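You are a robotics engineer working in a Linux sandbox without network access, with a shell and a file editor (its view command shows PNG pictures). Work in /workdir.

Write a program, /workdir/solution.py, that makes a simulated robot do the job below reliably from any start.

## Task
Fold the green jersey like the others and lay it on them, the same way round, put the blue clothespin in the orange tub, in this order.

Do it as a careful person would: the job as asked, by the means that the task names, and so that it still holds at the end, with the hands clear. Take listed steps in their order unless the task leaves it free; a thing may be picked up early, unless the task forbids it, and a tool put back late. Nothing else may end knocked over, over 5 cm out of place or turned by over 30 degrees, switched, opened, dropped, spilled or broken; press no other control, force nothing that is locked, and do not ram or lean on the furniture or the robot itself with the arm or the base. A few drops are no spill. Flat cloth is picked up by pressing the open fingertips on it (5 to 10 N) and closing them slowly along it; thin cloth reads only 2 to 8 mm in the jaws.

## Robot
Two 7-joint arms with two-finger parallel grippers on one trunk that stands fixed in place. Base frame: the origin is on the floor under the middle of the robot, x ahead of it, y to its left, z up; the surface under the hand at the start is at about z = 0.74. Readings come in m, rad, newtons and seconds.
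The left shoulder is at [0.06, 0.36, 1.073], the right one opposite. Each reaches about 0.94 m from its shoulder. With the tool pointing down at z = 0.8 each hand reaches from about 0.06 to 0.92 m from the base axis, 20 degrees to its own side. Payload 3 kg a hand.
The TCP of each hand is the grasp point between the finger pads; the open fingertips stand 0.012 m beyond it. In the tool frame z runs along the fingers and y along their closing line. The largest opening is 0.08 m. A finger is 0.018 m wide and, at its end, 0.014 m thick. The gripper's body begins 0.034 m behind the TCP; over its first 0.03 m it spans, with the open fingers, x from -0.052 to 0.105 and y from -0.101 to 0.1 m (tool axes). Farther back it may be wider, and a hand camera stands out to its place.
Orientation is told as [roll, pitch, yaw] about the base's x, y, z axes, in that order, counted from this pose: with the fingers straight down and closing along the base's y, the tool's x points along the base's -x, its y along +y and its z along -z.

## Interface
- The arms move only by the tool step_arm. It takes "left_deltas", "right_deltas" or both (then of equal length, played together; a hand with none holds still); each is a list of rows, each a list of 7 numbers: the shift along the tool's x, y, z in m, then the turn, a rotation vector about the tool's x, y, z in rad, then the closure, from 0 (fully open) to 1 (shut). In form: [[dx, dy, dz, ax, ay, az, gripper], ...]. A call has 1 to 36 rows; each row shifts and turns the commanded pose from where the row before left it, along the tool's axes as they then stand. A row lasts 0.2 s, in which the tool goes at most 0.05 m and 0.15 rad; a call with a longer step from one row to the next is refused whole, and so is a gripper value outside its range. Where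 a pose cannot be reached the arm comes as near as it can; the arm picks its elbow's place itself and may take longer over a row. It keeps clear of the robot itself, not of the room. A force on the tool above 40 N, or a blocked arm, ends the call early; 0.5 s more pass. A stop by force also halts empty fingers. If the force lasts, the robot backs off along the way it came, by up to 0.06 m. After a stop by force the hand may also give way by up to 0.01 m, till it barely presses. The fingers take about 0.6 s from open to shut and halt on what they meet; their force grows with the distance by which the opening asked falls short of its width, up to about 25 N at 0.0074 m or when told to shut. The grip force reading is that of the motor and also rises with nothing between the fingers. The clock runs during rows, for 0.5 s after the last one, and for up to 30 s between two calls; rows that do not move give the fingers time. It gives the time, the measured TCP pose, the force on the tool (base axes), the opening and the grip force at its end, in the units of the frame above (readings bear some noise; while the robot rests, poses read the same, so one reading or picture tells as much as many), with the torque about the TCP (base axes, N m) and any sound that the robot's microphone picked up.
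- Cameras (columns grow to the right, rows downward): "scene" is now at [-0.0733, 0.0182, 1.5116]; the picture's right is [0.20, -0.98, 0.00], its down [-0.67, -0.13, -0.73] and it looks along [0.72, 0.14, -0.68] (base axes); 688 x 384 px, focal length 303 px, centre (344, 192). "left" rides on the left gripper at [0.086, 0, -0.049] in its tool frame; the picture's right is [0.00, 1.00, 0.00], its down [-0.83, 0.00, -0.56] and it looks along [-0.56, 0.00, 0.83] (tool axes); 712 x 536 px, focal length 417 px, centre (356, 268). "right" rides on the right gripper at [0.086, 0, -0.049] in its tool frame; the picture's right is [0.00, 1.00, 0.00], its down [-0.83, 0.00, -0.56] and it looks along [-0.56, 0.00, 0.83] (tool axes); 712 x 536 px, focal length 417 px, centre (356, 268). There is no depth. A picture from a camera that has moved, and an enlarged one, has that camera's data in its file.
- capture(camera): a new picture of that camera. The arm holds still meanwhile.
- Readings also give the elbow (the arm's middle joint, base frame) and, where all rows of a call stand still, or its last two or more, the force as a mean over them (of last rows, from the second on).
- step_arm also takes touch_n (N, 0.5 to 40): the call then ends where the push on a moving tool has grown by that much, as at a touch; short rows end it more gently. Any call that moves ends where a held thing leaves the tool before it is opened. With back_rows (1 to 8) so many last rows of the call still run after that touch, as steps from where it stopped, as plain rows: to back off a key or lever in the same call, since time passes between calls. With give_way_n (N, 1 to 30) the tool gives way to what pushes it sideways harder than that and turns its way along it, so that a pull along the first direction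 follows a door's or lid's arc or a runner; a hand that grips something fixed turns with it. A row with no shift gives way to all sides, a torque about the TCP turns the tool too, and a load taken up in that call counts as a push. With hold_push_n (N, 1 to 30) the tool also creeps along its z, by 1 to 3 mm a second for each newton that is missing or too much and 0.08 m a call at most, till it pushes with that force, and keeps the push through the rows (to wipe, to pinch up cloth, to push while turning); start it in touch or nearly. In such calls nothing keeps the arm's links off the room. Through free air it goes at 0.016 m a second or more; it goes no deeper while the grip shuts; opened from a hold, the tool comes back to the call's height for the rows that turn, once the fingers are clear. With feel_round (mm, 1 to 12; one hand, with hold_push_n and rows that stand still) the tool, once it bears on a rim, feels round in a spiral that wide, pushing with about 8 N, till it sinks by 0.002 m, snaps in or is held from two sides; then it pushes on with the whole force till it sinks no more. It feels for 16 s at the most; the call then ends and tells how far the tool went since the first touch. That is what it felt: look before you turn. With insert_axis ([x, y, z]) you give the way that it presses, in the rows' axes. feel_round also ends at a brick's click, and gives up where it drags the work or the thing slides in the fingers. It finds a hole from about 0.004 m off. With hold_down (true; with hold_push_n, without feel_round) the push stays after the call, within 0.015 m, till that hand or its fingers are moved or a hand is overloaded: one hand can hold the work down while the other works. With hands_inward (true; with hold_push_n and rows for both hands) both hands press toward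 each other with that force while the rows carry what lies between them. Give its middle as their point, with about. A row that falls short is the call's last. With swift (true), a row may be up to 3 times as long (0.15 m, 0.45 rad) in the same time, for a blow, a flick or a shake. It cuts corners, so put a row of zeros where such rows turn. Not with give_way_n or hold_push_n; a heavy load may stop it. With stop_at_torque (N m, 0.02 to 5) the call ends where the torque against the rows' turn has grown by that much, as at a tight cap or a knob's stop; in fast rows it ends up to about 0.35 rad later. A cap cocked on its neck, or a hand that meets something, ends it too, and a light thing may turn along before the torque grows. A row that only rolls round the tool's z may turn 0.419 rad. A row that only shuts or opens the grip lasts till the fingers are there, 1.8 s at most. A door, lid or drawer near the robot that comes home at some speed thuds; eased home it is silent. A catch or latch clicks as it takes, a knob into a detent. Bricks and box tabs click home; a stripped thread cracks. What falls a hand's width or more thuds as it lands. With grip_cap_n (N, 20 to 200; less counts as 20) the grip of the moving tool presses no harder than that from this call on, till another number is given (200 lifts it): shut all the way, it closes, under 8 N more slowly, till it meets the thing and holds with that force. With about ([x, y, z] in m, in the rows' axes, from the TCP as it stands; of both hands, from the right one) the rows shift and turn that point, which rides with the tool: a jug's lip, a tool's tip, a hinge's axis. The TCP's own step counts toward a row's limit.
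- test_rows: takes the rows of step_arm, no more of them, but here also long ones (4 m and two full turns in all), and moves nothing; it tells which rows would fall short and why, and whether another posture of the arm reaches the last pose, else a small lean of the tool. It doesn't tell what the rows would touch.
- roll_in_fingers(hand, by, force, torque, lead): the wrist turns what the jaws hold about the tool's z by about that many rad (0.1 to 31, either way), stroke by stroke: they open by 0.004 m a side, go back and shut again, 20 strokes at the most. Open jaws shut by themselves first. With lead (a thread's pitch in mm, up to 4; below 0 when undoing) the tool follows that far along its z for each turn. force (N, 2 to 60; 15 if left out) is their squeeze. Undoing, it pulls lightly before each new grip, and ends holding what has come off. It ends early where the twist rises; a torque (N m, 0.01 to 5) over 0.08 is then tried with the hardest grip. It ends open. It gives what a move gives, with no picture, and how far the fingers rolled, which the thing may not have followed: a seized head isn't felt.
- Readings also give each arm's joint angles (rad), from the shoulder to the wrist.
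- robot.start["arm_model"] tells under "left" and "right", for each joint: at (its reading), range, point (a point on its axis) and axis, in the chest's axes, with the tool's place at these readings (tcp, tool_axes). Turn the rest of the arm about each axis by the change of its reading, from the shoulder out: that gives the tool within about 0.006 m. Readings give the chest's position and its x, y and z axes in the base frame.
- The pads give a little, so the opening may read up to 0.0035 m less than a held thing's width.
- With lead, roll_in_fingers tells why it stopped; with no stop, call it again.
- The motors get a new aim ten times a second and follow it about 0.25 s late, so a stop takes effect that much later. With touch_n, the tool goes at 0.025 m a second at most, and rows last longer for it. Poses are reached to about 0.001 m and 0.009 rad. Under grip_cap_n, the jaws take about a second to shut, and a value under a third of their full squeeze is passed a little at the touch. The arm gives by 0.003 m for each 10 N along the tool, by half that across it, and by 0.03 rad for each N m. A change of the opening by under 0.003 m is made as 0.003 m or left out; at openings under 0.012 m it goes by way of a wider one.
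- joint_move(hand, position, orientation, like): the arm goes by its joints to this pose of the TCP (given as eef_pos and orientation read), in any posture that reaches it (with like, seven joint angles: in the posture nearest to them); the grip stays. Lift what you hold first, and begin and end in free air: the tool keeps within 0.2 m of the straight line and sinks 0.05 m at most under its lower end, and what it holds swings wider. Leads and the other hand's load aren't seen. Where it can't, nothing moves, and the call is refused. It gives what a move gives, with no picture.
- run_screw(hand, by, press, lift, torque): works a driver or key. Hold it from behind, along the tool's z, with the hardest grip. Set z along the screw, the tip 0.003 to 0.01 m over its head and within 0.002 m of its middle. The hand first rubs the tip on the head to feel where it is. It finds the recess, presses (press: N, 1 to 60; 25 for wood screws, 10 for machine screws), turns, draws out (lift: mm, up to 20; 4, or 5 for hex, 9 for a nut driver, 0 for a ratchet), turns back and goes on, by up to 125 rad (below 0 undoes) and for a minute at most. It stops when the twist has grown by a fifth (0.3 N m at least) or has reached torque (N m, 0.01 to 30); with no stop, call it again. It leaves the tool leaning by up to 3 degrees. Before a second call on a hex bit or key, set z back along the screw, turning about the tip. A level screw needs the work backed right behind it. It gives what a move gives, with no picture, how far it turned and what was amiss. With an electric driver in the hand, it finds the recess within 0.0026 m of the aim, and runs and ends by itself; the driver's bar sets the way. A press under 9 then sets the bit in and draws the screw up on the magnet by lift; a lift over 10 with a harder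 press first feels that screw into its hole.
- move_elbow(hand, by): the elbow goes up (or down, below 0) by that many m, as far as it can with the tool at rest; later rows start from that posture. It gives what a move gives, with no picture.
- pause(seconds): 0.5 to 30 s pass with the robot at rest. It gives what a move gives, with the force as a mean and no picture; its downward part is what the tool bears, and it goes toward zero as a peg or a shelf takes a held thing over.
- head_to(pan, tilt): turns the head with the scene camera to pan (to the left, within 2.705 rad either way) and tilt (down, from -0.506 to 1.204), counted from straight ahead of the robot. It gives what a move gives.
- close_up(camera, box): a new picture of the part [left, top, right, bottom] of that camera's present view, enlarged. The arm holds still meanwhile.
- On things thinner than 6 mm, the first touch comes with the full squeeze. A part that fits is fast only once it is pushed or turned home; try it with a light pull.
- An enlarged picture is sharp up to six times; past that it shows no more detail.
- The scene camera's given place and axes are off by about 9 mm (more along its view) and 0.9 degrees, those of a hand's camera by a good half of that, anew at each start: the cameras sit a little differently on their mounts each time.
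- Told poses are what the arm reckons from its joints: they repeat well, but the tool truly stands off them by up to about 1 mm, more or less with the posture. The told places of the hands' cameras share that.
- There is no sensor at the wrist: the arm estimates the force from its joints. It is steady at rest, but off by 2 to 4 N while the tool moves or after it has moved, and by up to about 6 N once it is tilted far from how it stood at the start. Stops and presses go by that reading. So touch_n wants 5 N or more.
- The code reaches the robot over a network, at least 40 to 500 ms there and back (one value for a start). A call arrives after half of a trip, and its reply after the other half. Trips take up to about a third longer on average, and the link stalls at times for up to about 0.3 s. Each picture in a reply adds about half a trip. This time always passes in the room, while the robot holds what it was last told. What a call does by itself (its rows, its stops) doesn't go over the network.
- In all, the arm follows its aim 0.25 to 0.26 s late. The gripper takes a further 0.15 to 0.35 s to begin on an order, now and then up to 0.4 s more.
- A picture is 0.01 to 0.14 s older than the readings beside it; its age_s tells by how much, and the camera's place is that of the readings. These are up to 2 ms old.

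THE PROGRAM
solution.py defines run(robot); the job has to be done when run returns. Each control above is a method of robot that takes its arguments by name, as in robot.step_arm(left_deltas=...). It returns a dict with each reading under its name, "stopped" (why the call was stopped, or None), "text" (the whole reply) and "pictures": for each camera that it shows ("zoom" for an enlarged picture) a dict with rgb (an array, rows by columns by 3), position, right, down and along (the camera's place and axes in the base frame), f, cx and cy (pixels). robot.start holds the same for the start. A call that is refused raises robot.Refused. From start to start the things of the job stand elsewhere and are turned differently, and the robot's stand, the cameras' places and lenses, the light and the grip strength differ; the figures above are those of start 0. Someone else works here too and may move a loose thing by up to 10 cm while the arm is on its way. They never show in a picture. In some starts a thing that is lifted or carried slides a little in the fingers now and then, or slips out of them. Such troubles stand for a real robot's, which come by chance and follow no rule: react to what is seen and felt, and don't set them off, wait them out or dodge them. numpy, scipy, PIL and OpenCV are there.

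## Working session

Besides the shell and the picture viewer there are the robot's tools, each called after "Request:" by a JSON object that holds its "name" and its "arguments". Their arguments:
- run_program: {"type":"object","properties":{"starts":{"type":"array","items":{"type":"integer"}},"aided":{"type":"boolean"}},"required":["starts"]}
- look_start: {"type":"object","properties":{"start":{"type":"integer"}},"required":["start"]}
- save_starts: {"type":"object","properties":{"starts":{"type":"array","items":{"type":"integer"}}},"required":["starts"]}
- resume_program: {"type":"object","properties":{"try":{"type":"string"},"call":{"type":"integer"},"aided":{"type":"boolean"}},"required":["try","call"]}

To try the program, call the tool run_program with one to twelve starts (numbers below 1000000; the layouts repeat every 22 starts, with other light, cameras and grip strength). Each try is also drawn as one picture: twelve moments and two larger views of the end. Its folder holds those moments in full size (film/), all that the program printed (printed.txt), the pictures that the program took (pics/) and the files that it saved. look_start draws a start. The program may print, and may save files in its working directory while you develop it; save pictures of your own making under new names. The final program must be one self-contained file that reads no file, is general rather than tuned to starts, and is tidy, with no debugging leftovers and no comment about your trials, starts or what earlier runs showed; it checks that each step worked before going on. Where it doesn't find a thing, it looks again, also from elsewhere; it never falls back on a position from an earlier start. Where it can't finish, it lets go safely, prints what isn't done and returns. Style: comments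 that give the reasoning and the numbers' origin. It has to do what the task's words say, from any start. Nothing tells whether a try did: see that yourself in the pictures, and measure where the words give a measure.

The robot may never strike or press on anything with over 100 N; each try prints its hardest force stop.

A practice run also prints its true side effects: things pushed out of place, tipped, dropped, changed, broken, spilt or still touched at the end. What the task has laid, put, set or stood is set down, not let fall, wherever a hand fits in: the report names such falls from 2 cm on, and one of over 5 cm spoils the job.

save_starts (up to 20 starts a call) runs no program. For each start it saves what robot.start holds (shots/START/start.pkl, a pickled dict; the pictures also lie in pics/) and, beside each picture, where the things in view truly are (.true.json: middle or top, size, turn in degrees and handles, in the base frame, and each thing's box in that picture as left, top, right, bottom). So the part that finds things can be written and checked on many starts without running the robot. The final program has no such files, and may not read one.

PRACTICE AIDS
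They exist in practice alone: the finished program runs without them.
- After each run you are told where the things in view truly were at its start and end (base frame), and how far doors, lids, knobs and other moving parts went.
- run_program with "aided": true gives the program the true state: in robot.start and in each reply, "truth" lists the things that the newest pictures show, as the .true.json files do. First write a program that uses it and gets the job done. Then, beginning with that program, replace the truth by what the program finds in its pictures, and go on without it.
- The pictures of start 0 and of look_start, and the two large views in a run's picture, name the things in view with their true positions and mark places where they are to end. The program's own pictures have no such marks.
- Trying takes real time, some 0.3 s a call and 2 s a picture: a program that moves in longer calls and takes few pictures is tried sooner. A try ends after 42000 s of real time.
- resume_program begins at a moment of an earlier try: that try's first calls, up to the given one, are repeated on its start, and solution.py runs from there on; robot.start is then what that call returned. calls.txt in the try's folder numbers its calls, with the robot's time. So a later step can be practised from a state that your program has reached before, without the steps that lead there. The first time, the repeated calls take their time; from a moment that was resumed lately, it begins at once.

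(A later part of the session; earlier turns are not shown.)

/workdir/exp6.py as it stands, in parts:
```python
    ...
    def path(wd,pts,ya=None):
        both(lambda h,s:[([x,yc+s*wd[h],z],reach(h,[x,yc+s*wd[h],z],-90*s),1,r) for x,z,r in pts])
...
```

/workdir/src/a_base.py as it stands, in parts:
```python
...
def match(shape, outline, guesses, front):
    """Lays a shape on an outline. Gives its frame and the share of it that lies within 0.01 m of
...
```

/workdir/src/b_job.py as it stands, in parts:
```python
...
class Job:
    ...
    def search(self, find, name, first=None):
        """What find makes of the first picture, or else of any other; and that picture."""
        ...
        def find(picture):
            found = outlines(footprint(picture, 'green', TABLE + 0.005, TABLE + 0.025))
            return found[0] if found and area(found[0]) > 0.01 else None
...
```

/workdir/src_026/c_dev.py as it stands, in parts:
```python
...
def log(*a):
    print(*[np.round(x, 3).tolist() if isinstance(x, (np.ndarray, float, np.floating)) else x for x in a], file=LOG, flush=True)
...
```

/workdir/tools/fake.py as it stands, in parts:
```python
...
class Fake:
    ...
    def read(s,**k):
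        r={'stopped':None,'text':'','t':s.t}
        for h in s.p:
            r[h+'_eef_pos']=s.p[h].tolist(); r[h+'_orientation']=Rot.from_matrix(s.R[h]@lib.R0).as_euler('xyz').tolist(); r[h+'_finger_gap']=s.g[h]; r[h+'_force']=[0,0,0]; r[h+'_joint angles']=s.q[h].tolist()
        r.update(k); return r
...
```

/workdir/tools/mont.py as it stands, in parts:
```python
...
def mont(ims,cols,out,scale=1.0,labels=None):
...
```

```bash
cd /workdir; python3 - <<'EOF'
import glob,re
for d in sorted(glob.glob('runs/02[2367]_*')):
    L=open(d+'/log.txt').read().split('\n')
    I=[k for k,l in enumerate(L) if 'fold_and_lay/fold_near_side' in l and ' n1' in l]
    for i in I[:1]:
        t=lambda l: float(re.search(r' t ([\d.]+)',l)[1])
        if 'release' not in L[i+1]: continue
        f=next((l for l in L[i:i+14] if l.startswith('FLAWS the second')),'')
        print(d[-3:], 'pinch %.1f'%(t(L[i-1])-t(L[i-2])), 'release %.1f'%(t(L[i+1])-t(L[i])), re.findall(r'gap ([\d.]+)',L[i-1]), re.findall(r'gap ([\d.]+)',L[i]), f[f.find('['):])
EOF
python3 -c "
import cv2; a=cv2.imread('/workdir/runs/027_start414/film/06_157s.png'); print(a.shape)"
```

```text
330 pinch 3.0 release 2.1 ['0.0029'] ['0.0029', '0.0045'] [-0.006, -0.004, 0.002, 0.006, 0.016]
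333 pinch 7.7 release 2.4 ['0.0051', '0.0043'] ['0.0031', '0.0043'] [0.008, -0.006, -0.002, 0.004, 0.013]
335 pinch 7.1 release 2.1 ['0.0044'] ['0.0042', '0.0032'] [0.044, -0.006, -0.014, -0.02, 0.022]
337 pinch 7.8 release 2.2 ['0.0043', '0.0035'] ['0.0039', '0.0035'] [-0.005, 0.003, 0.003, 0.01, 0.01]
340 pinch 6.5 release 2.1 ['0.003', '0.0032'] ['0.003', '0.0032'] [0.005, 0.005, 0.007, 0.004, 0.011]
341 pinch 3.2 release 2.3 ['0.0029', '0.0031'] ['0.0029', '0.0031'] [0.011, -0.003, 0.005, 0.0, 0.014]
342 pinch 7.4 release 2.2 ['0.0036', '0.0051'] ['0.0033', '0.0042'] [0.014, 0.002, -0.004, -0.002, 0.015]
343 pinch 7.0 release 2.1 ['0.0046', '0.0034'] ['0.003', '0.0034'] [0.009, -0.003, -0.001, 0.006, 0.012]
344 pinch 7.2 release 2.1 ['0.0042', '0.0033'] ['0.0042', '0.0033'] [0.001, 0.006, 0.0, -0.012, 0.005]
347 pinch 11.3 release 2.0 ['0.0031', '0.0038'] ['0.0029', '0.0036'] [0.004, -0.009, -0.0, 0.006, 0.011]
348 pinch 7.3 release 2.2 ['0.0043', '0.0043'] ['0.004', '0.004'] [-0.0, 0.0, 0.01, -0.008, 0.008]
354 pinch 12.0 release 2.2 ['0.0032', '0.0045'] ['0.0032', '0.0025'] [-0.004, 0.016, 0.024, 0.016, 0.016]
357 pinch 2.9 release 2.2 ['0.0031'] ['0.0031', '0.0044'] [0.002, -0.028, -0.04, -0.028, 0.013]
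362 pinch 7.4 release 2.5 ['0.0034', '0.004'] ['0.0034', '0.0037'] [0.014, 0.0, -0.002, -0.006, 0.02]
365 pinch 2.8 release 6.7 ['0.0036'] ['0.0036', '0.0037'] [0.008, -0.014, -0.03, -0.018, 0.02]
366 pinch 7.7 release 6.7 ['0.0036', '0.0055'] ['0.0036', '0.0034'] [0.008, 0.0, 0.002, 0.01, 0.008]
368 pinch 7.0 release 2.1 ['0.0032', '0.0039'] ['0.0032', '0.0037'] [0.012, 0.0, 0.0, -0.004, 0.017]
370 pinch 2.3 release 2.1 ['0.0034', '0.0034'] ['0.0034', '0.0034'] [0.008, -0.008, -0.004, 0.0, 0.015]
371 pinch 12.0 release 2.6 ['0.0043', '0.0056'] ['0.004', '0.0053'] [0.0, -0.008, 0.004, 0.004, 0.022]
372 pinch 2.3 release 2.6 ['0.0029', '0.0038'] ['0.0029', '0.0038'] [-0.01, 0.004, 0.006, 0.016, 0.02]
374 pinch 7.4 release 2.0 ['0.0038', '0.0032'] ['0.0038', '0.0032'] [0.006, 0.0, 0.002, -0.004, 0.012]
376 pinch 2.9 release 7.1 ['0.0035'] ['0.0035', '0.0043'] [0.004, -0.006, -0.006, -0.004, 0.011]
378 pinch 7.4 release 2.1 ['0.0039', '0.0039'] ['0.0039', '0.0036'] [0.004, -0.002, -0.004, -0.002, 0.015]
380 pinch 7.4 release 2.5 ['0.0026', '0.0046'] ['0.0026', '0.004'] [0.002, 0.002, 0.004, -0.002, 0.014]
381 pinch 6.9 release 2.3 ['0.0042', '0.0038'] ['0.0038', '0.0038'] [0.01, 0.0, 0.002, 0.0, 0.008]
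383 pinch 7.3 release 2.2 ['0.0045', '0.0039'] ['0.0031', '0.0039'] [0.006, 0.0, 0.0, 0.0, 0.011]
385 pinch 7.7 release 6.4 ['0.0027', '0.0054'] ['0.0027', '0.0045'] [0.005, 0.003, -0.003, -0.002, 0.016]
387 pinch 7.1 release 2.0 ['0.0046', '0.0049'] ['0.003', '0.0042'] [0.01, 0.0, 0.004, -0.006, 0.014]
388 pinch 7.6 release 2.1 ['0.0039', '0.005'] ['0.0039', '0.0027'] [0.0, -0.002, 0.0, 0.004, 0.01]
389 pinch 3.0 release 2.1 ['0.0035'] ['0.0035', '0.0043'] [0.004, -0.006, -0.02, -0.016, 0.016]
394 pinch 7.0 release 2.0 ['0.0037', '0.004'] ['0.0037', '0.0037'] [0.012, 0.002, 0.0, -0.006, 0.015]
395 pinch 7.0 release 6.7 ['0.0042', '0.0045'] ['0.0042', '0.0045'] [-0.016, -0.056, -0.034, -0.024, -0.005]
397 pinch 6.8 release 2.1 ['0.0038', '0.0058'] ['0.0038', '0.0031'] [0.01, 0.002, 0.0, -0.002, 0.009]
399 pinch 7.0 release 6.5 ['0.0046', '0.0046'] ['0.003', '0.0046'] [0.002, -0.008, -0.01, -0.014, 0.009]
401 pinch 7.8 release 2.2 ['0.0039', '0.0039'] ['0.0039', '0.0035'] [0.008, 0.004, 0.006, 0.002, 0.012]
406 pinch 2.8 release 2.1 ['0.0029', '0.0031'] ['0.0027', '0.0031'] [-0.006, 0.0, 0.0, -0.004, 0.013]
408 pinch 8.1 release 2.5 ['0.0028', '0.0035'] ['0.0028', '0.0035'] [0.0, -0.004, -0.002, -0.002, 0.013]
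412 pinch 7.4 release 2.4 ['0.004', '0.0044'] ['0.004', '0.0027'] [0.008, -0.002, -0.004, -0.002, 0.016]
413 pinch 7.8 release 2.2 ['0.004', '0.005'] ['0.0036', '0.0029'] [0.014, 0.006, 0.004, 0.0, 0.016]
414 pinch 7.0 release 6.4 ['0.0046', '0.0048'] ['0.0043', '0.0046'] [-0.02, -0.058, -0.026, -0.03, -0.008]
(400, 640, 3)
```

View /workdir/runs/027_start414/film/06_157s.png

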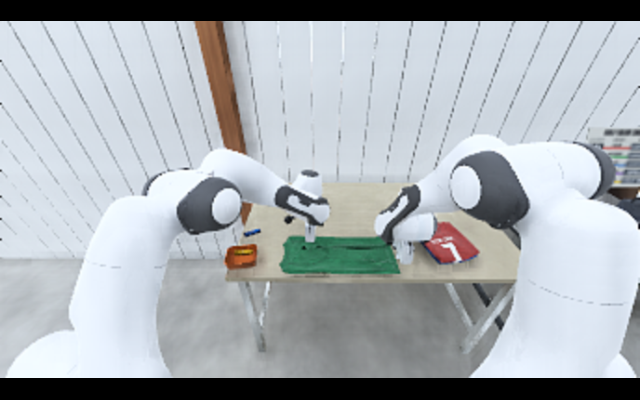

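```bash
cd /workdir; sed -n 86,93p runs/027_start414/calls.txt | cut -c1-260; python3 - <<'EOF'
import glob,re,collections
C=collections.defaultdict(list)
for d in sorted(glob.glob('runs/02[67]_*')):
    t0=0
    for l in open(d+'/log.txt'):
        m=re.match(r'#\d+ (\S+) .*?real (\d+) t ([\d.]+)',l)
        if not m: continue
        t=float(m[3]); n=re.search(r' n(\d+) ',l)
        if n: C[m[1]].append(t-t0-0.2*int(n[1]))
        t0=t
for k,v in C.items():
    big=[round(x,1) for x in v if x>3.5]
    if big: print(k,len(v),len(big),sorted(big)[:14])
EOF
```

```text
86 135.7 s capture
87 138.5 s step_arm
88 145.5 s step_arm
89 150.4 s step_arm
90 156.8 s step_arm
91 159.5 s step_arm
92 161.3 s step_arm
93 161.3 s capture
take_tip/pinch 84 24 [4.0, 5.4, 6.1, 6.2, 6.3, 6.3, 6.3, 6.4, 6.4, 6.4, 6.5, 6.5, 6.5, 6.6]
_caught/catch_corner 296 39 [3.6, 3.6, 3.6, 3.6, 3.6, 3.7, 3.7, 3.7, 3.8, 3.8, 3.9, 4.1, 4.2, 4.2]
spread/pinch 58 17 [3.8, 5.8, 6.0, 6.2, 6.3, 6.3, 6.4, 6.4, 6.5, 6.5, 6.5, 6.6, 6.6, 6.7]
lay_away/release 52 8 [5.5, 5.5, 5.5, 5.5, 5.5, 5.9, 6.0, 6.2]
turn_over/pinch 56 27 [6.2, 6.2, 6.2, 6.3, 6.3, 6.4, 6.6, 6.6, 6.7, 6.8, 6.8, 6.8, 6.8, 6.8]
fold_near_side/pinch 50 21 [3.6, 6.2, 6.3, 6.4, 6.4, 6.4, 6.4, 6.5, 6.7, 6.7, 6.8, 6.8, 6.8, 6.8]
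fold_near_side/release 20 5 [5.4, 5.4, 5.5, 5.7, 6.1]
take_shoulders/pinch 35 17 [5.8, 6.1, 6.1, 6.2, 6.3, 6.4, 6.4, 6.4, 6.6, 6.8, 6.9, 7.0, 7.0, 7.0]
fold_in_half/release 28 1 [5.7]
take_bundle/pinch 26 5 [3.5, 6.3, 6.4, 6.6, 6.8]
lay_on_pile/release 12 4 [5.4, 5.4, 5.6, 5.8]
pinch/release 9 4 [5.8, 6.0, 6.3, 6.4]
lay_aside/release 6 1 [5.7]
take_collar/pinch 6 1 [7.0]
```

```bash
cd /workdir; python3 - <<'EOF'
import cv2,glob,re,sys
sys.path.insert(0,'tools'); from mont import mont
ims=[];labs=[]
for d in sorted(glob.glob('runs/02[2367]_*')):
    L=open(d+'/log.txt').read().split('\n'); t=lambda l: float(re.search(r' t ([\d.]+)',l)[1])
    for i,l in enumerate(L):
        if 'fold_near_side/release' in l:
            for f in glob.glob(d+'/film/*.png'):
                s=int(re.search(r'_(\d+)s',f.split('/')[-1])[1])
                if t(L[i-1])-1<=s<=t(L[i+1])+1:
                    ims.append(cv2.resize(cv2.imread(f)[190:300,240:440],None,fx=2.6,fy=2.6,interpolation=cv2.INTER_CUBIC)); labs.append(f'{d[-3:]} {s}: {t(L[i-1])} {t(l)} {t(L[i+1])}')
mont(ims,3,'view/b.png',1,labs)
EOF
```

```text
(no output)
```

View /workdir/view/b.png

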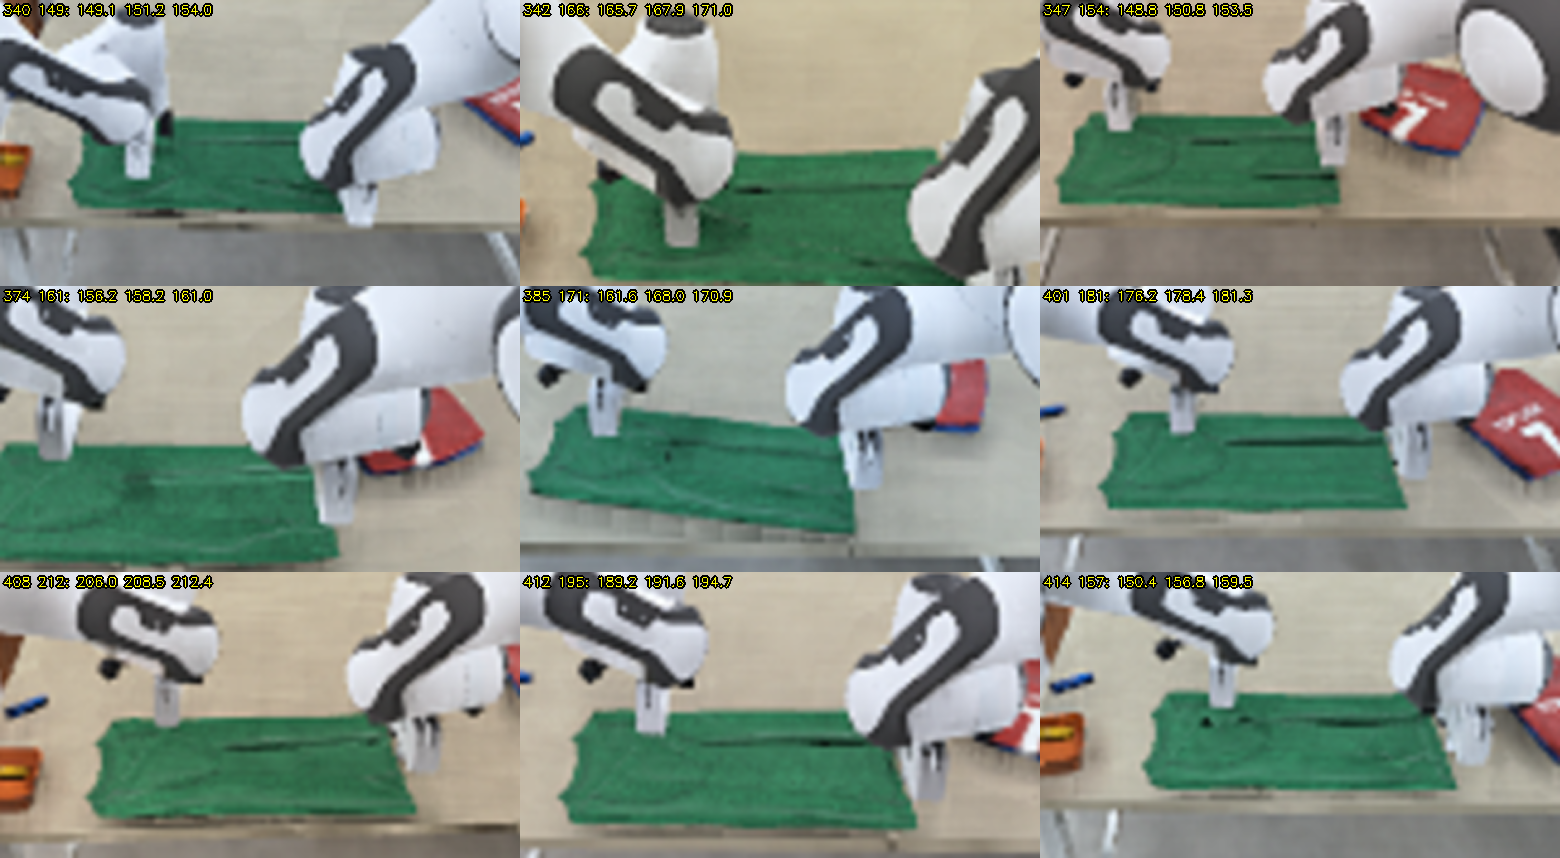

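```bash
cd /workdir; ls; wc -l src/*.py; cat make.sh
```

```text
__pycache__
exp6.py
lib.py
make.sh
pics
runs
shots
solution.py
src
src_014
src_015
src_019
src_022
src_023
src_026
start0
tools
view
   633 src/a_base.py
   955 src/b_job.py
    65 src/c_dev.py
    11 src/d_air.py
   117 src/e_var.py
    73 src/f_two.py
    29 src/g_dev.py
    15 src/h_probe.py
    28 src/i_force.py
     1 src/k_three.py
    42 src/p_arms.py
    29 src/p_dry.py
     7 src/x.py
  2005 total
#!/bin/sh
# make.sh [extra files]: solution.py = core (+ development parts)
cd /workdir/src && cat a_base.py b_job.py "$@" > /workdir/solution.py && python3 -m py_compile /workdir/solution.py && wc -l /workdir/solution.py
```

```bash
cd /workdir; cat src/a_base.py
```

```text
"""Fold the green jersey, lay it on the pile, then put the blue clothespin in the orange tub.

The jersey is hung up by a tip, spread by two corners and laid flat across the table, collar to
the left. Both sides are folded onto its back and the collar is folded down to the hem. A bundle
that hangs from one hand falls into pleats, and only the right hand reaches the pile; so the pile
is slid to where both hands can lay the bundle on it, and then slid back. Tub and clothespin are
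set aside while they are in the way. Every step is planned from a new picture and checked by the
next one; a fold that is not neat is shaken out and done again.

Lengths are in m and angles in degrees, in the base frame.
"""
from collections import namedtuple
from contextlib import suppress
from itertools import permutations, zip_longest

import cv2
import numpy as np
from scipy.optimize import least_squares
from scipy.spatial import cKDTree
from scipy.spatial.transform import Rotation

HANDS = ('left', 'right')
SIDE = {'left': 1, 'right': -1}

# From the robot's description.
TABLE = 0.74
SHOULDER = {hand: np.array([0.06, 0.36 * SIDE[hand], 1.073]) for hand in HANDS}
DOWN = np.diag([-1.0, 1.0, -1.0])       # the tool's axes at orientation zero
OPEN = 0.08
ROW_SHIFT, ROW_TURN, MOST_ROWS = 0.048, 0.145, 36
ELBOW_UP = [0, -0.2, 0, 2.0, 0, 1.3, 0]  # joint angles of either arm, reaching straight ahead

# Measured on the things themselves.
PILE_TOP = TABLE + 0.041
HEAP_TOP = TABLE + 0.08
THICKEST = 0.013                        # jaws that are wider apart have not shut on cloth
TUB_SIZE, TUB_TOP, TUB_WALL = (0.125, 0.100), TABLE + 0.04, 0.007
PIN_SIZE, PIN_TOP = (0.076, 0.018), TABLE + 0.016
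# One half of the flat jersey's outline, as (across, from the hem up).
HEM_CORNER, ARMPIT = (0.172, 0.0), (0.178, 0.27)
CUFF_LOW, CUFF_TOP = (0.222, 0.262), (0.277, 0.343)
SEAM, COLLAR, NECK = (0.16, 0.433), (0.06, 0.478), (0.0, 0.46)
SHOULDER_HOLD = (0.172, 0.424)          # where the line of the side seam meets the shoulder


class Setback(Exception):
    """A step did not give what it should."""


def require(condition, complaint):
    if not condition:
        raise Setback(complaint)


# ---------------------------------------------------------------------------- plane geometry

def heading(degrees):
    return np.array([np.cos(np.radians(degrees)), np.sin(np.radians(degrees))])


def angle(vector):
    return np.degrees(np.arctan2(vector[1], vector[0]))


def wrap(degrees, middle=0.0, period=360.0):
    return (degrees - middle + period / 2) % period - period / 2 + middle


def distance(a, b):
    return np.linalg.norm(np.subtract(a, b), axis=-1)


def polyline(corners, spacing=0.004):
    corners = np.asarray(corners, float)
    return np.concatenate([np.linspace(a, b, int(distance(a, b) / spacing) + 2)
                           for a, b in zip(corners, corners[1:])])


def mirrored(point):
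    return -point[0], point[1]


class Frame:
    """Axes on the table: v runs along the heading yaw, u to the right of it."""

    def __init__(self, origin, yaw, size=None):
        self.origin, self.yaw, self.size = np.array(origin, float), float(yaw), size
        self.axes = np.array([heading(yaw - 90), heading(yaw)])

    def world(self, uv):
        return self.origin + np.asarray(uv, float) @ self.axes

    def local(self, xy):
        return (np.asarray(xy, float) - self.origin) @ self.axes.T

    def corners(self):
        return self.world(np.array([[-1, -1], [1, -1], [1, 1], [-1, 1]]) * self.size / 2)

    def clearance(self, xy):
        """How far points lie outside the rectangle of this size about the origin."""
        return np.linalg.norm(np.maximum(abs(self.local(xy)) - self.size / 2, 0), axis=-1)


def rectangle(points):
    """The smallest rectangle round the points, with v along its longer sides."""
    middle, (a, b), yaw = cv2.minAreaRect(np.float32(points) * 1000)
    return Frame(np.array(middle) / 1000, yaw if a > b else yaw + 90, np.sort([a, b]) / 1000)


# ---------------------------------------------------------------------------- the arms

def posture(yaw, tilt=0.0, toward=None):
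    """The tool turned by yaw about the vertical, then leaning by tilt toward a heading.

    The jaws close square to the heading yaw. The camera rides behind the fingers and looks
    forward along that heading.
    """
    return np.r_[yaw, tilt * heading(yaw if toward is None else toward)]


def lean(pose):
    return Rotation.from_rotvec(np.radians([pose[2], -pose[1], 0.0]))


def tool_axes(pose):
    return (lean(pose) * Rotation.from_euler('z', pose[0], degrees=True)).as_matrix() @ DOWN


def bearing(hand, at):
    return angle(np.subtract(at[:2], SHOULDER[hand][:2]))


def middle_yaw(hand, at):
    """By the arm model the last joint turns the hand 164 degrees either way from this yaw."""
    return bearing(hand, at) - 45 * SIDE[hand]


def within_turn(hand, at, yaw):
    """The nearest yaw that keeps a little clear of the ends of the last joint."""
    return np.clip(yaw, middle_yaw(hand, at) - 159, middle_yaw(hand, at) + 159)


def in_reach(hand, at, pose):
    """By the arm model the wrist sits 0.207 m up the tool and 0.088 m off its axis, and the
    elbow is nearly straight when the wrist is 0.70 m from the shoulder."""
    z = tool_axes(pose)[:, 2]
    back = SHOULDER[hand] - (np.asarray(at) - 0.207 * z)
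    return np.hypot(back @ z, np.linalg.norm(back - (back @ z) * z) - 0.088) < 0.70


def reaching(hand, at, yaw, tilt=0.0):
    """The posture with the least lean away from the shoulder that reaches this point."""
    poses = [posture(yaw, t, bearing(hand, at)) for t in np.arange(tilt, 70, 2.0)]
    return next((pose for pose in poses if in_reach(hand, at, pose)), poses[-1])


def gripping(hand, at, yaw, slack=0.0, upright=15):
    """A posture to grip at this point with the jaws level and closing square to yaw, give or
    take slack; None where the arm is too short.

    Level jaws may lean only along their heading. Past upright degrees the camera would come down
    on the work, so the hand is then turned round.
    """
    outward = bearing(hand, at)
    yaw = wrap(yaw, outward, 180)
    for give in np.linspace(0, slack, 4):
        toward = yaw + np.clip(outward - yaw, -give, give)
        for tilt in range(0, 37 if give == slack else upright + 1, 3):
            pose = posture(toward, tilt)
            if all(in_reach(hand, np.add(at, [0, 0, up]), pose) for up in (0, 0.05)):
                if tilt <= upright:
                    return pose
                round_about = toward - 180 * SIDE[hand]
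                if within_turn(hand, at, round_about) == round_about:
                    return posture(round_about, tilt, toward)
    return None


def tip_depth(pose):
    """How far the lowest edge of the fingertips (0.018 m wide) lies under the TCP."""
    tilt = np.radians(np.hypot(*pose[1:]))
    return 0.012 * np.cos(tilt) + 0.009 * np.sin(tilt)


def body_depth(pose):
    """How far the lowest corner of the gripper's body lies under the TCP."""
    corners = np.array([[-0.052, -0.1, -0.034], [-0.052, 0.1, -0.034], [0.03, -0.1, -0.034],
                        [0.03, 0.1, -0.034], [0.105, -0.03, -0.034], [0.105, 0.03, -0.034]])
    return -(corners @ tool_axes(pose)[2]).min()


# A waypoint: place, posture, opening (None keeps each as it is) and the least number of rows.
To = namedtuple('To', 'at pose gap rows', defaults=(None, None, None, 1))


class Arms:
    def __init__(self, robot):
        self.robot = robot
        self.readings = robot.start
        self.asked = {hand: self.gap(hand) for hand in HANDS}
        self.aim = {}       # rows count from the commanded place, which a pressing hand is not at
        self.camera_errors = {}

    def at(self, hand):
        return np.array(self.readings[hand + '_eef_pos'])

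    def gap(self, hand):
        return self.readings[hand + '_finger_gap']

    def holds(self, hand):
        """Empty jaws shut to zero; a single layer of cloth keeps them 0.0015 m apart."""
        return self.asked[hand] == 0 and self.gap(hand) > 0.0008

    def pose(self, hand):
        """The present posture, with yaw counted within the range of the last joint."""
        turn = Rotation.from_euler('xyz', self.readings[hand + '_orientation'])
        z = turn.apply([0, 0, -1])
        pose = posture(0, np.degrees(np.arccos(np.clip(-z[2], -1, 1))), angle(z))
        yaw = angle((lean(pose).inv() * turn).apply([1, 0, 0]))
        pose[0] = wrap(yaw, middle_yaw(hand, self.at(hand)))
        return pose

    def rows(self, ways):
        """Rows that lead the hands, in step, through their waypoints."""
        now = {hand: np.r_[self.aim.get(hand, self.at(hand)), self.pose(hand), self.asked[hand]]
               for hand in ways}
        rows = {hand: [] for hand in ways}
        for legs in zip_longest(*ways.values(), fillvalue=To()):
            goals, count = {}, max(leg.rows for leg in legs)
            for hand, leg in zip(ways, legs):
                goal = goals[hand] = now[hand].copy()
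                for part, value in ((slice(0, 3), leg.at), (slice(3, 6), leg.pose), (6, leg.gap)):
                    if value is not None:
                        goal[part] = value
                way = Rotation.from_matrix([tool_axes(p) for p in
                                            np.linspace(now[hand][3:6], goal[3:6], 9)])
                turn = 8 * (way[:-1].inv() * way[1:]).magnitude().max()
                shift = distance(goal[:3], now[hand][:3])
                count = max(count, int(np.ceil(max(shift / ROW_SHIFT, turn / ROW_TURN))))
            for hand in ways:
                steps = np.linspace(now[hand], goals[hand], count + 1)
                for a, b in zip(steps, steps[1:]):
                    axes = tool_axes(a[3:6])
                    turn = Rotation.from_matrix(axes.T @ tool_axes(b[3:6])).as_rotvec()
                    closure = np.clip(1 - b[6] / OPEN, 0, 1)
                    rows[hand].append(np.r_[axes.T @ (b[:3] - a[:3]), turn, closure].tolist())
            now = goals
        return rows, now

    def move(self, ways, **options):
        """Moves the hands, and checks that they arrived and still hold what they held."""
        rows, goals = self.rows(ways)
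        carrying = [hand for hand in ways if self.holds(hand)
                    and all(row[6] == 1 for row in rows[hand])]
        for first in range(0, len(next(iter(rows.values()))), MOST_ROWS):
            part = {hand + '_deltas': rows[hand][first:first + MOST_ROWS] for hand in ways}
            self.readings = self.robot.step_arm(**part, **options)
            stopped, short = self.readings['stopped'], 'out of reach' in self.readings['text']
            if stopped or short:
                break
        if stopped and not carrying and 'left the tool' in stopped:
            stopped, short = None, True     # cloth sprang out of the closing jaws
        for hand, goal in goals.items():
            self.aim.pop(hand, None)
            if not (stopped or short):
                self.asked[hand] = goal[6]
                if 0.002 < self.at(hand)[2] - goal[2] and distance(self.at(hand), goal[:3]) < 0.01:
                    self.aim[hand] = goal[:3]
            elif hand not in carrying:
                self.asked[hand] = self.gap(hand) if self.gap(hand) > THICKEST else goal[6]
        require(not stopped or 'touch_n' in options, f'a move was stopped: {stopped}')
        for hand, goal in goals.items():
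            require(hand not in carrying or self.holds(hand), f'the {hand} hand lost what it held')
            require(stopped or distance(self.at(hand), goal[:3]) < 0.03,
                    f'the {hand} hand fell short of its aim')
        return stopped

    def pinch(self, spots, middle=None, opening=0.04, least=0.0026, thick=0.0, above=0.06):
        """Pinches up cloth at spots {hand: (xy, posture)}; gives the places of the holds.

        Fingertips aimed 0.0015 m into the table press with 8 to 10 N through the arm's give.
        Front and back of the jersey together read 0.003 m or more; a hand that reads less has
        only the upper layer and tries again: harder and, if the cloth's middle is given, wider
        and nearer to it.
        """
        holds = {}
        for again in range(4):
            ways = {}
            for hand, (xy, pose) in spots.items():
                wider = 0.0
                if middle is not None:
                    xy, wider = xy + 0.005 * again * heading(angle(middle - xy)), 0.008 * again
                holds[hand] = xy
                z = TABLE + thick - 0.0015 - 0.0008 * again + tip_depth(pose)
                ways[hand] = [To([*xy, z + above], pose, opening + wider),
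                              To([*xy, z + 0.012], rows=2), To([*xy, z], rows=2)]
            self.move(ways)
            for rows in (3, 1, 1):      # a fold that springs out of the jaws halts the closing
                wide = [hand for hand in spots if self.gap(hand) > THICKEST]
                if wide:
                    self.move({hand: [To(gap=0, rows=rows)] for hand in wide})
            spots = {hand: spot for hand, spot in spots.items()
                     if not (self.holds(hand) and least <= self.gap(hand) < THICKEST)}
            if not spots:
                return holds
            self.release(spots, max(0.03, opening - 0.015), above=above)
        raise Setback('the cloth could not be pinched up')

    def release(self, hands, opening=0.03, onward=(0, 0), above=0.06, pose=None):
        """Opens and lifts the hands. Going onward first, the rear finger wipes flat the tab of
        cloth that stood between the jaws."""
        self.move({hand: [To(gap=opening)]
                   + [To(self.at(hand) + [*onward, 0.002], pose, rows=2)] * any(onward)
                   + [To(self.at(hand) + [*onward, above], rows=2)] for hand in hands})

    def part(self):
        """Hands that are close together cannot rise side by side. The left arm lies over the
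        right one, so it leaves first."""
        left = self.at('left')
        if distance(left, self.at('right')) < 0.28:
            self.move({'left': [To(left + [0, 0, 0.08]), To(left + [-0.03, 0.18, 0.16])]})

    def press(self, hand, force):
        """Lowers the hand in steps till it bears on something with this force; gives the height
        at which it is then aimed. Arm and fingertips give 0.001 m for about 2.3 N."""
        free, aim = self.readings[hand + '_force'][2], self.at(hand)
        for _ in range(16):
            missing = force - (self.readings[hand + '_force'][2] - free)
            if missing < 2:
                return aim[2]
            self.aim[hand], aim = aim, aim - [0, 0, min(0.004, missing / 2300)]
            self.move({hand: [To(aim, rows=2)]})
            self.aim[hand] = aim
        raise Setback('there is nothing under the hand')

    def wipe(self, hand, start, end, z, pose=None, opening=None):
        """Draws the fingertips along just over the cloth, which flips a folded-back end out."""
        self.move({hand: [To([*start, z + 0.05], pose, opening), To([*start, z], rows=2),
                          To([*end, z], rows=5), To([*end, z + 0.05], rows=2)]})

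    def picture(self, camera, box=None):
        if box is None:
            picture = self.robot.capture(camera=camera)['pictures'][camera]
        else:
            picture = self.robot.close_up(camera=camera, box=box)['pictures']['zoom']
        return corrected(picture, self.camera_errors.get(camera, np.zeros(6)))

    def look(self, hand, xy, yaw, height=0.31):
        """A picture of a place on the table. The camera sees from straight under itself forward,
        so the hand stops a little short of the place; it faces one that it cannot get over."""
        yaw = within_turn(hand, xy, yaw)
        at = np.r_[xy - 0.3 * height * heading(yaw), TABLE + height]
        if not in_reach(hand, at, posture(yaw, 8, bearing(hand, at))):
            yaw = bearing(hand, xy)
            at[:2] = xy - 0.3 * height * heading(yaw)
            while not in_reach(hand, at, posture(yaw)):
                at[:2] -= 0.01 * heading(yaw)
        self.move({hand: [To(at, reaching(hand, at, yaw), OPEN)]})
        return self.picture(hand)

    def rest(self, hands=HANDS):
        """High and to the side, where the scene camera sees the table under the hands. An elbow
        that has drifted aside is put back, before it brings the first joint to its end."""
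        places = {hand: [0.55, 0.40 * SIDE[hand], 1.17] for hand in hands}
        self.move({hand: [To([*self.at(hand)[:2], max(self.at(hand)[2], 0.92)]),
                          To(places[hand], posture(0), OPEN)] for hand in hands})
        for hand in hands:
            if abs(self.readings[hand + '_joint angles'][2]) > 0.3:
                with suppress(self.robot.Refused):
                    self.readings = self.robot.joint_move(
                        hand=hand, position=places[hand], orientation=[0, 0, 0], like=ELBOW_UP)


# ---------------------------------------------------------------------------- seeing

# Hue from, hue to, and least saturation (of 255). The bare table stays under 65.
COLOURS = {'green': (115, 180, 75), 'red': (335, 370, 80), 'orange': (8, 30, 125),
           'yellow': (32, 62, 125), 'blue': (200, 240, 95)}
# Pictures are redrawn as maps of the table: rows run toward the robot, columns to its right.
CELL, MAP_CORNER, MAP_SHAPE = 0.002, np.array([1.10, 0.80]), (370, 1000)


def coloured(picture, colour):
    low, high, saturation = COLOURS[colour]
    hsv = cv2.cvtColor(cv2.GaussianBlur(np.ascontiguousarray(picture['rgb']), (3, 3), 0),
                       cv2.COLOR_RGB2HSV_FULL)
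    return (((hsv[..., 0] * (360 / 256) - low) % 360 < high - low)
            & (hsv[..., 1] > saturation) & (hsv[..., 2] > 20))


def intrinsics(picture):
    """The matrix from directions in the base frame to homogeneous pixels."""
    f = picture['f']
    return (np.array([[f, 0, picture['cx']], [0, f, picture['cy']], [0, 0, 1]])
            @ np.array([picture['right'], picture['down'], picture['along']]))


def pixel(picture, point):
    u, v, w = intrinsics(picture) @ (np.asarray(point) - picture['position'])
    return np.array([u / w, v / w])


def sight(picture, pixels, axis, level):
    """Where the pixels' lines of sight meet the plane on which one coordinate has this level."""
    rays = np.c_[pixels, np.ones(len(pixels))] @ np.linalg.inv(intrinsics(picture)).T
    eye = np.asarray(picture['position'])
    return eye + rays * (level - eye[axis]) / rays[:, axis:axis + 1]


def corrected(picture, error):
    """The picture with its camera shifted (m) and turned (rad) in its own axes."""
    axes = np.array([picture['right'], picture['down'], picture['along']])
    right, down, along = Rotation.from_rotvec(error[3:]).as_matrix().T @ axes
    return dict(picture, position=picture['position'] + error[:3] @ axes,
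                right=right, down=down, along=along)


def camera_errors(views, front):
    """The hand cameras' errors with which all views (hand, picture) of the flat jersey agree on
    its outline. They are counted in their usual sizes, from the robot's description."""
    usual = np.array([0.003, 0.003, 0.004, 0.005, 0.005, 0.005])
    edges = [max(cv2.findContours(np.uint8(coloured(picture, 'green')), cv2.RETR_EXTERNAL,
                                  cv2.CHAIN_APPROX_NONE)[0], key=len)[::4, 0] for _, picture in views]

    def errors(x):
        return dict(zip(HANDS, x.reshape(2, 6) * usual))

    def drawn(x):
        return [sight(corrected(picture, errors(x)[hand]), edge, 2, TABLE + 0.004)[:, :2]
                for (hand, picture), edge in zip(views, edges)]

    def misses(x, pairs):
        # Neighbouring points err alike, so 0.002 m on the outline is weighed as if it were 0.01 m.
        lines = drawn(x)
        return np.concatenate([x] + [np.sum((lines[i][own] - lines[j][other]) * normals, axis=1) / 0.01
                                     for i, own, j, other, normals in pairs])

    x = np.zeros(12)
    for within in (0.025, 0.015, 0.008, 0.005):
        lines, pairs = drawn(x), []
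        for i, j in permutations(range(len(views)), 2):
            apart, nearest = cKDTree(lines[j]).query(lines[i])
            own = (apart < within) & (lines[i][:, 0] > front + 0.02)
            along = np.roll(lines[j], 3, axis=0) - np.roll(lines[j], -3, axis=0)
            normals = heading(angle(along[nearest[own]].T) + 90).T
            pairs.append((i, own, j, nearest[own], normals))
        x = least_squares(misses, x, args=(pairs,), max_nfev=4).x
    return errors(x)


def redraw(picture, image, z):
    """An image from this camera as a map of the level plane at height z."""
    corner = np.r_[MAP_CORNER, z] - picture['position']
    matrix = intrinsics(picture) @ np.c_[[0, -CELL, 0], [-CELL, 0, 0], corner]
    drawn = cv2.warpPerspective(image, matrix, MAP_SHAPE[::-1],
                                flags=cv2.INTER_LINEAR | cv2.WARP_INVERSE_MAP)
    rows, columns = np.ogrid[:MAP_SHAPE[0], :MAP_SHAPE[1]]
    drawn[matrix[2, 0] * columns + matrix[2, 1] * rows + matrix[2, 2] < 0.01] = 0
    return drawn


def footprint(picture, colour, *heights):
    """A map of where a thing of this colour stands. Seen aslant, a thick thing hides the table
    behind it; what it covers at all of its heights is its true footprint."""
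    mask = np.uint8(coloured(picture, colour)) * 255
    return np.all([redraw(picture, mask, z) > 127 for z in heights], axis=0)


def places(mask):
    return MAP_CORNER - CELL * np.argwhere(mask)


def cells(xy):
    return np.clip(np.int32(np.round((MAP_CORNER - xy) / CELL)), 0, np.subtract(MAP_SHAPE, 1))


def outlines(mask):
    """The outer outlines of a map's patches, the largest first."""
    mask = cv2.morphologyEx(np.uint8(mask), cv2.MORPH_CLOSE, np.ones((3, 3)))
    mask = cv2.morphologyEx(mask, cv2.MORPH_OPEN, np.ones((3, 3)))
    found = cv2.findContours(mask, cv2.RETR_EXTERNAL, cv2.CHAIN_APPROX_NONE)[0]
    return [MAP_CORNER - CELL * contour[:, 0, ::-1]
            for contour in sorted(found, key=cv2.contourArea, reverse=True)]


def area(outline):
    return cv2.contourArea(np.float32(outline))


def enclosed(outline):
    """The map of all that lies within an outline."""
    corners = np.ascontiguousarray(cells(outline)[:, ::-1], np.int32)
    return cv2.fillPoly(np.zeros(MAP_SHAPE, np.uint8), [corners], 1) > 0


def lettering(mask, outline):
    """The places of the white print: the holes in a jersey's patch of colour."""
    holes = np.uint8(enclosed(outline) & ~mask)
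    return places(cv2.morphologyEx(holes, cv2.MORPH_OPEN, np.ones((3, 3))))


def collar_way(mask, folded):
    """Of a folded jersey's four headings, the one toward its collar: the white number lies in
    the middle of the opposite half. None where no number shows."""
    patch = np.mgrid[-0.03:0.03:0.003, -0.095:-0.03:0.003].reshape(2, -1).T
    white = {}
    for yaw in folded.yaw + np.arange(0, 360, 90):
        rows, columns = cells(Frame(folded.origin, yaw).world(patch)).T
        white[wrap(yaw)] = 1 - mask[rows, columns].mean()
    second, most = sorted(white, key=white.get)[-2:]
    return most if white[most] > 0.1 and white[most] > 1.5 * white[second] else None


def hull(outline):
    corners = cv2.convexHull(np.float32(outline))[:, 0]
    return polyline([*corners, corners[0]], CELL)


def find_pile(picture):
    """The top jersey of the pile, with v toward its collar."""
    mask = footprint(picture, 'red', PILE_TOP - 0.005, PILE_TOP - 0.012)
    for outline in map(hull, outlines(mask)[:1]):
        pile = rectangle(outline)
        if (pile.size[0] > 0.18 and 0.21 < pile.size[1] < 0.29
                and area(outline) > 0.8 * pile.size.prod()):
            yaw = collar_way(mask, pile)
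            if yaw is not None:
                return squared(outline, yaw)
    return None


def find_thing(picture, colour, size, top, near, within, avoid=None):
    """The patch of this colour and about this size (length, width) that is nearest to a place.
    Gaps as wide as that between a pin's two thin legs are filled."""
    disc = cv2.getStructuringElement(cv2.MORPH_ELLIPSE, (11, 11))
    upper, lower = (cv2.morphologyEx(np.uint8(footprint(picture, colour, z)), cv2.MORPH_CLOSE, disc)
                    for z in (top, (TABLE + top) / 2))
    found = [thing for thing in map(rectangle, outlines(upper & lower)[:12])
             if abs(thing.size[1] - size[0]) < 0.028 and abs(thing.size[0] - size[1]) < 0.022
             and distance(thing.origin, near) < within
             and (avoid is None or avoid.clearance(thing.origin) > 0.05)]
    return min(found, key=lambda thing: distance(thing.origin, near), default=None)


def table_edge(picture, start, axis, way):
    """The first sharp change of colour on the way from start along x or y, as the median over a
    band 0.5 m broad. The coloured things on the table and their shadows do not count."""
    rgb = np.ascontiguousarray(picture['rgb'])
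    things = np.any([footprint(picture, colour, TABLE) for colour in ('green', 'red')], axis=0)
    bare = cv2.dilate(np.uint8(things), np.ones((17, 17))) == 0
    seen = redraw(picture, np.full_like(rgb[..., 0], 255), TABLE) == 255
    cell, half = cells(start), int(0.25 / CELL)
    band = np.s_[cell[axis]::-way, max(cell[1 - axis] - half, 0):cell[1 - axis] + half]
    image, bare, seen = (np.moveaxis(layer, axis, 0)[band] for layer in
                         (np.log(redraw(picture, rgb, TABLE) + 10.0), bare, seen))
    change = np.ma.array(np.linalg.norm(image[6:] - image[:-6], axis=2) * bare[3:-3],
                         mask=~(seen[6:] & seen[:-6]))
    steps = np.ma.median(change, axis=1).filled(0) * (change.count(axis=1) > half)
    sharp = np.flatnonzero(steps > max(0.12, 3 * np.median(steps)))
    if not len(sharp):
        return None
    peak = steps[sharp[0]:sharp[0] + 8] ** 2
    return start[axis] + way * CELL * (3 + sharp[0] + peak @ np.arange(len(peak)) / peak.sum())


def match(shape, outline, guesses, front):
    """Lays a shape on an outline. Gives its frame and the share of it that lies within 0.01 m of
    the outline; what would hang over the table's front edge does not count."""
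    tree = cKDTree(outline)

    def misses(x):
        points = Frame(x[:2], x[2] * 300).world(shape)      # a degree is worth 0.003 m
        return np.where(points[:, 0] > front + 0.008, tree.query(points)[0], 0.006)

    fits = []
    for guess in guesses:
        x = np.r_[guess.origin, guess.yaw / 300]
        for scale in (0.02, 0.005):
            x = least_squares(misses, x, loss='cauchy', f_scale=scale, diff_step=1e-3,
                              max_nfev=25).x
        frame = Frame(x[:2], x[2] * 300)
        seen = frame.world(shape)[:, 0] > front + 0.008
        fits.append((frame, np.sum(misses(x)[seen] < 0.01) / max(seen.sum(), 0.6 * len(shape))))
    return max(fits, key=lambda fit: fit[1])


def by_sleeve(outline, front):
    """The frame of a jersey that lies aslant, from its collar and its right sleeve; else None."""
    guesses = []
    for yaw in (20, 45, 70):
        turn = Frame((0, 0), yaw)
        cuff = outline[np.argmax(outline @ turn.world((0.9, 0.44)))]
        guesses.append(Frame(cuff - turn.world(CUFF_TOP), yaw))
    shape = polyline([CUFF_LOW, CUFF_TOP, SEAM, COLLAR, NECK, mirrored(COLLAR)])
    jersey, share = match(shape, outline, guesses, front)
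    return jersey if share > 0.75 and 25 < jersey.yaw < 65 else None


def crossings(uv, axis, level):
    """The least and greatest other coordinate where an outline crosses a line."""
    off = abs(uv[:, axis] - level)
    along = uv[off < off.min() + 0.003, 1 - axis]
    return along.min(), along.max()


def edge_line(uv, side, low, high):
    """Slope and offset of u over v along one long side of an outline."""
    v = np.linspace(low, high, 25)
    u = np.array([crossings(uv, 1, level)[side > 0] for level in v])
    slope = np.median((u[12:] - u[:13]) / (v[12:] - v[:13]))
    return slope, np.median(u - slope * v)


def collar_offset(uv, u):
    """How far the neckline, a dip between two points, lies beside u; v runs up the jersey."""
    offsets = np.arange(-0.046, 0.047, 0.002)
    left, middle, right = (np.array([crossings(uv, 0, u + point + offset)[1] for offset in offsets])
                           for point in (-COLLAR[0], 0, COLLAR[0]))
    return offsets[np.argmax(np.convolve(left + right - 2 * middle, np.ones(3), 'same'))]


def squared(outline, yaw):
    """The rectangle that an outline's four sides keep to, with v near this heading."""
    rough = rectangle(outline)
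    frame = Frame(rough.origin, wrap(rough.yaw, yaw, 90))
    slopes = [edge_line(frame.local(outline), side, -0.09, 0.08)[0] for side in (-1, 1)]
    frame = Frame(rough.origin, frame.yaw - np.degrees(np.mean(slopes)))
    uv = frame.local(outline)
    left, right = np.median([crossings(uv, 1, v) for v in np.linspace(-0.09, 0.08, 18)], axis=0)
    ends = np.array([crossings(uv, 0, u) for u in np.linspace(-0.08, 0.08, 17)])
    low, high = np.median(ends[:, 0]), np.percentile(ends[:, 1], 80)
    return Frame(frame.world(((left + right) / 2, (low + high) / 2)), frame.yaw,
                 np.array([right - left, high - low]))
```

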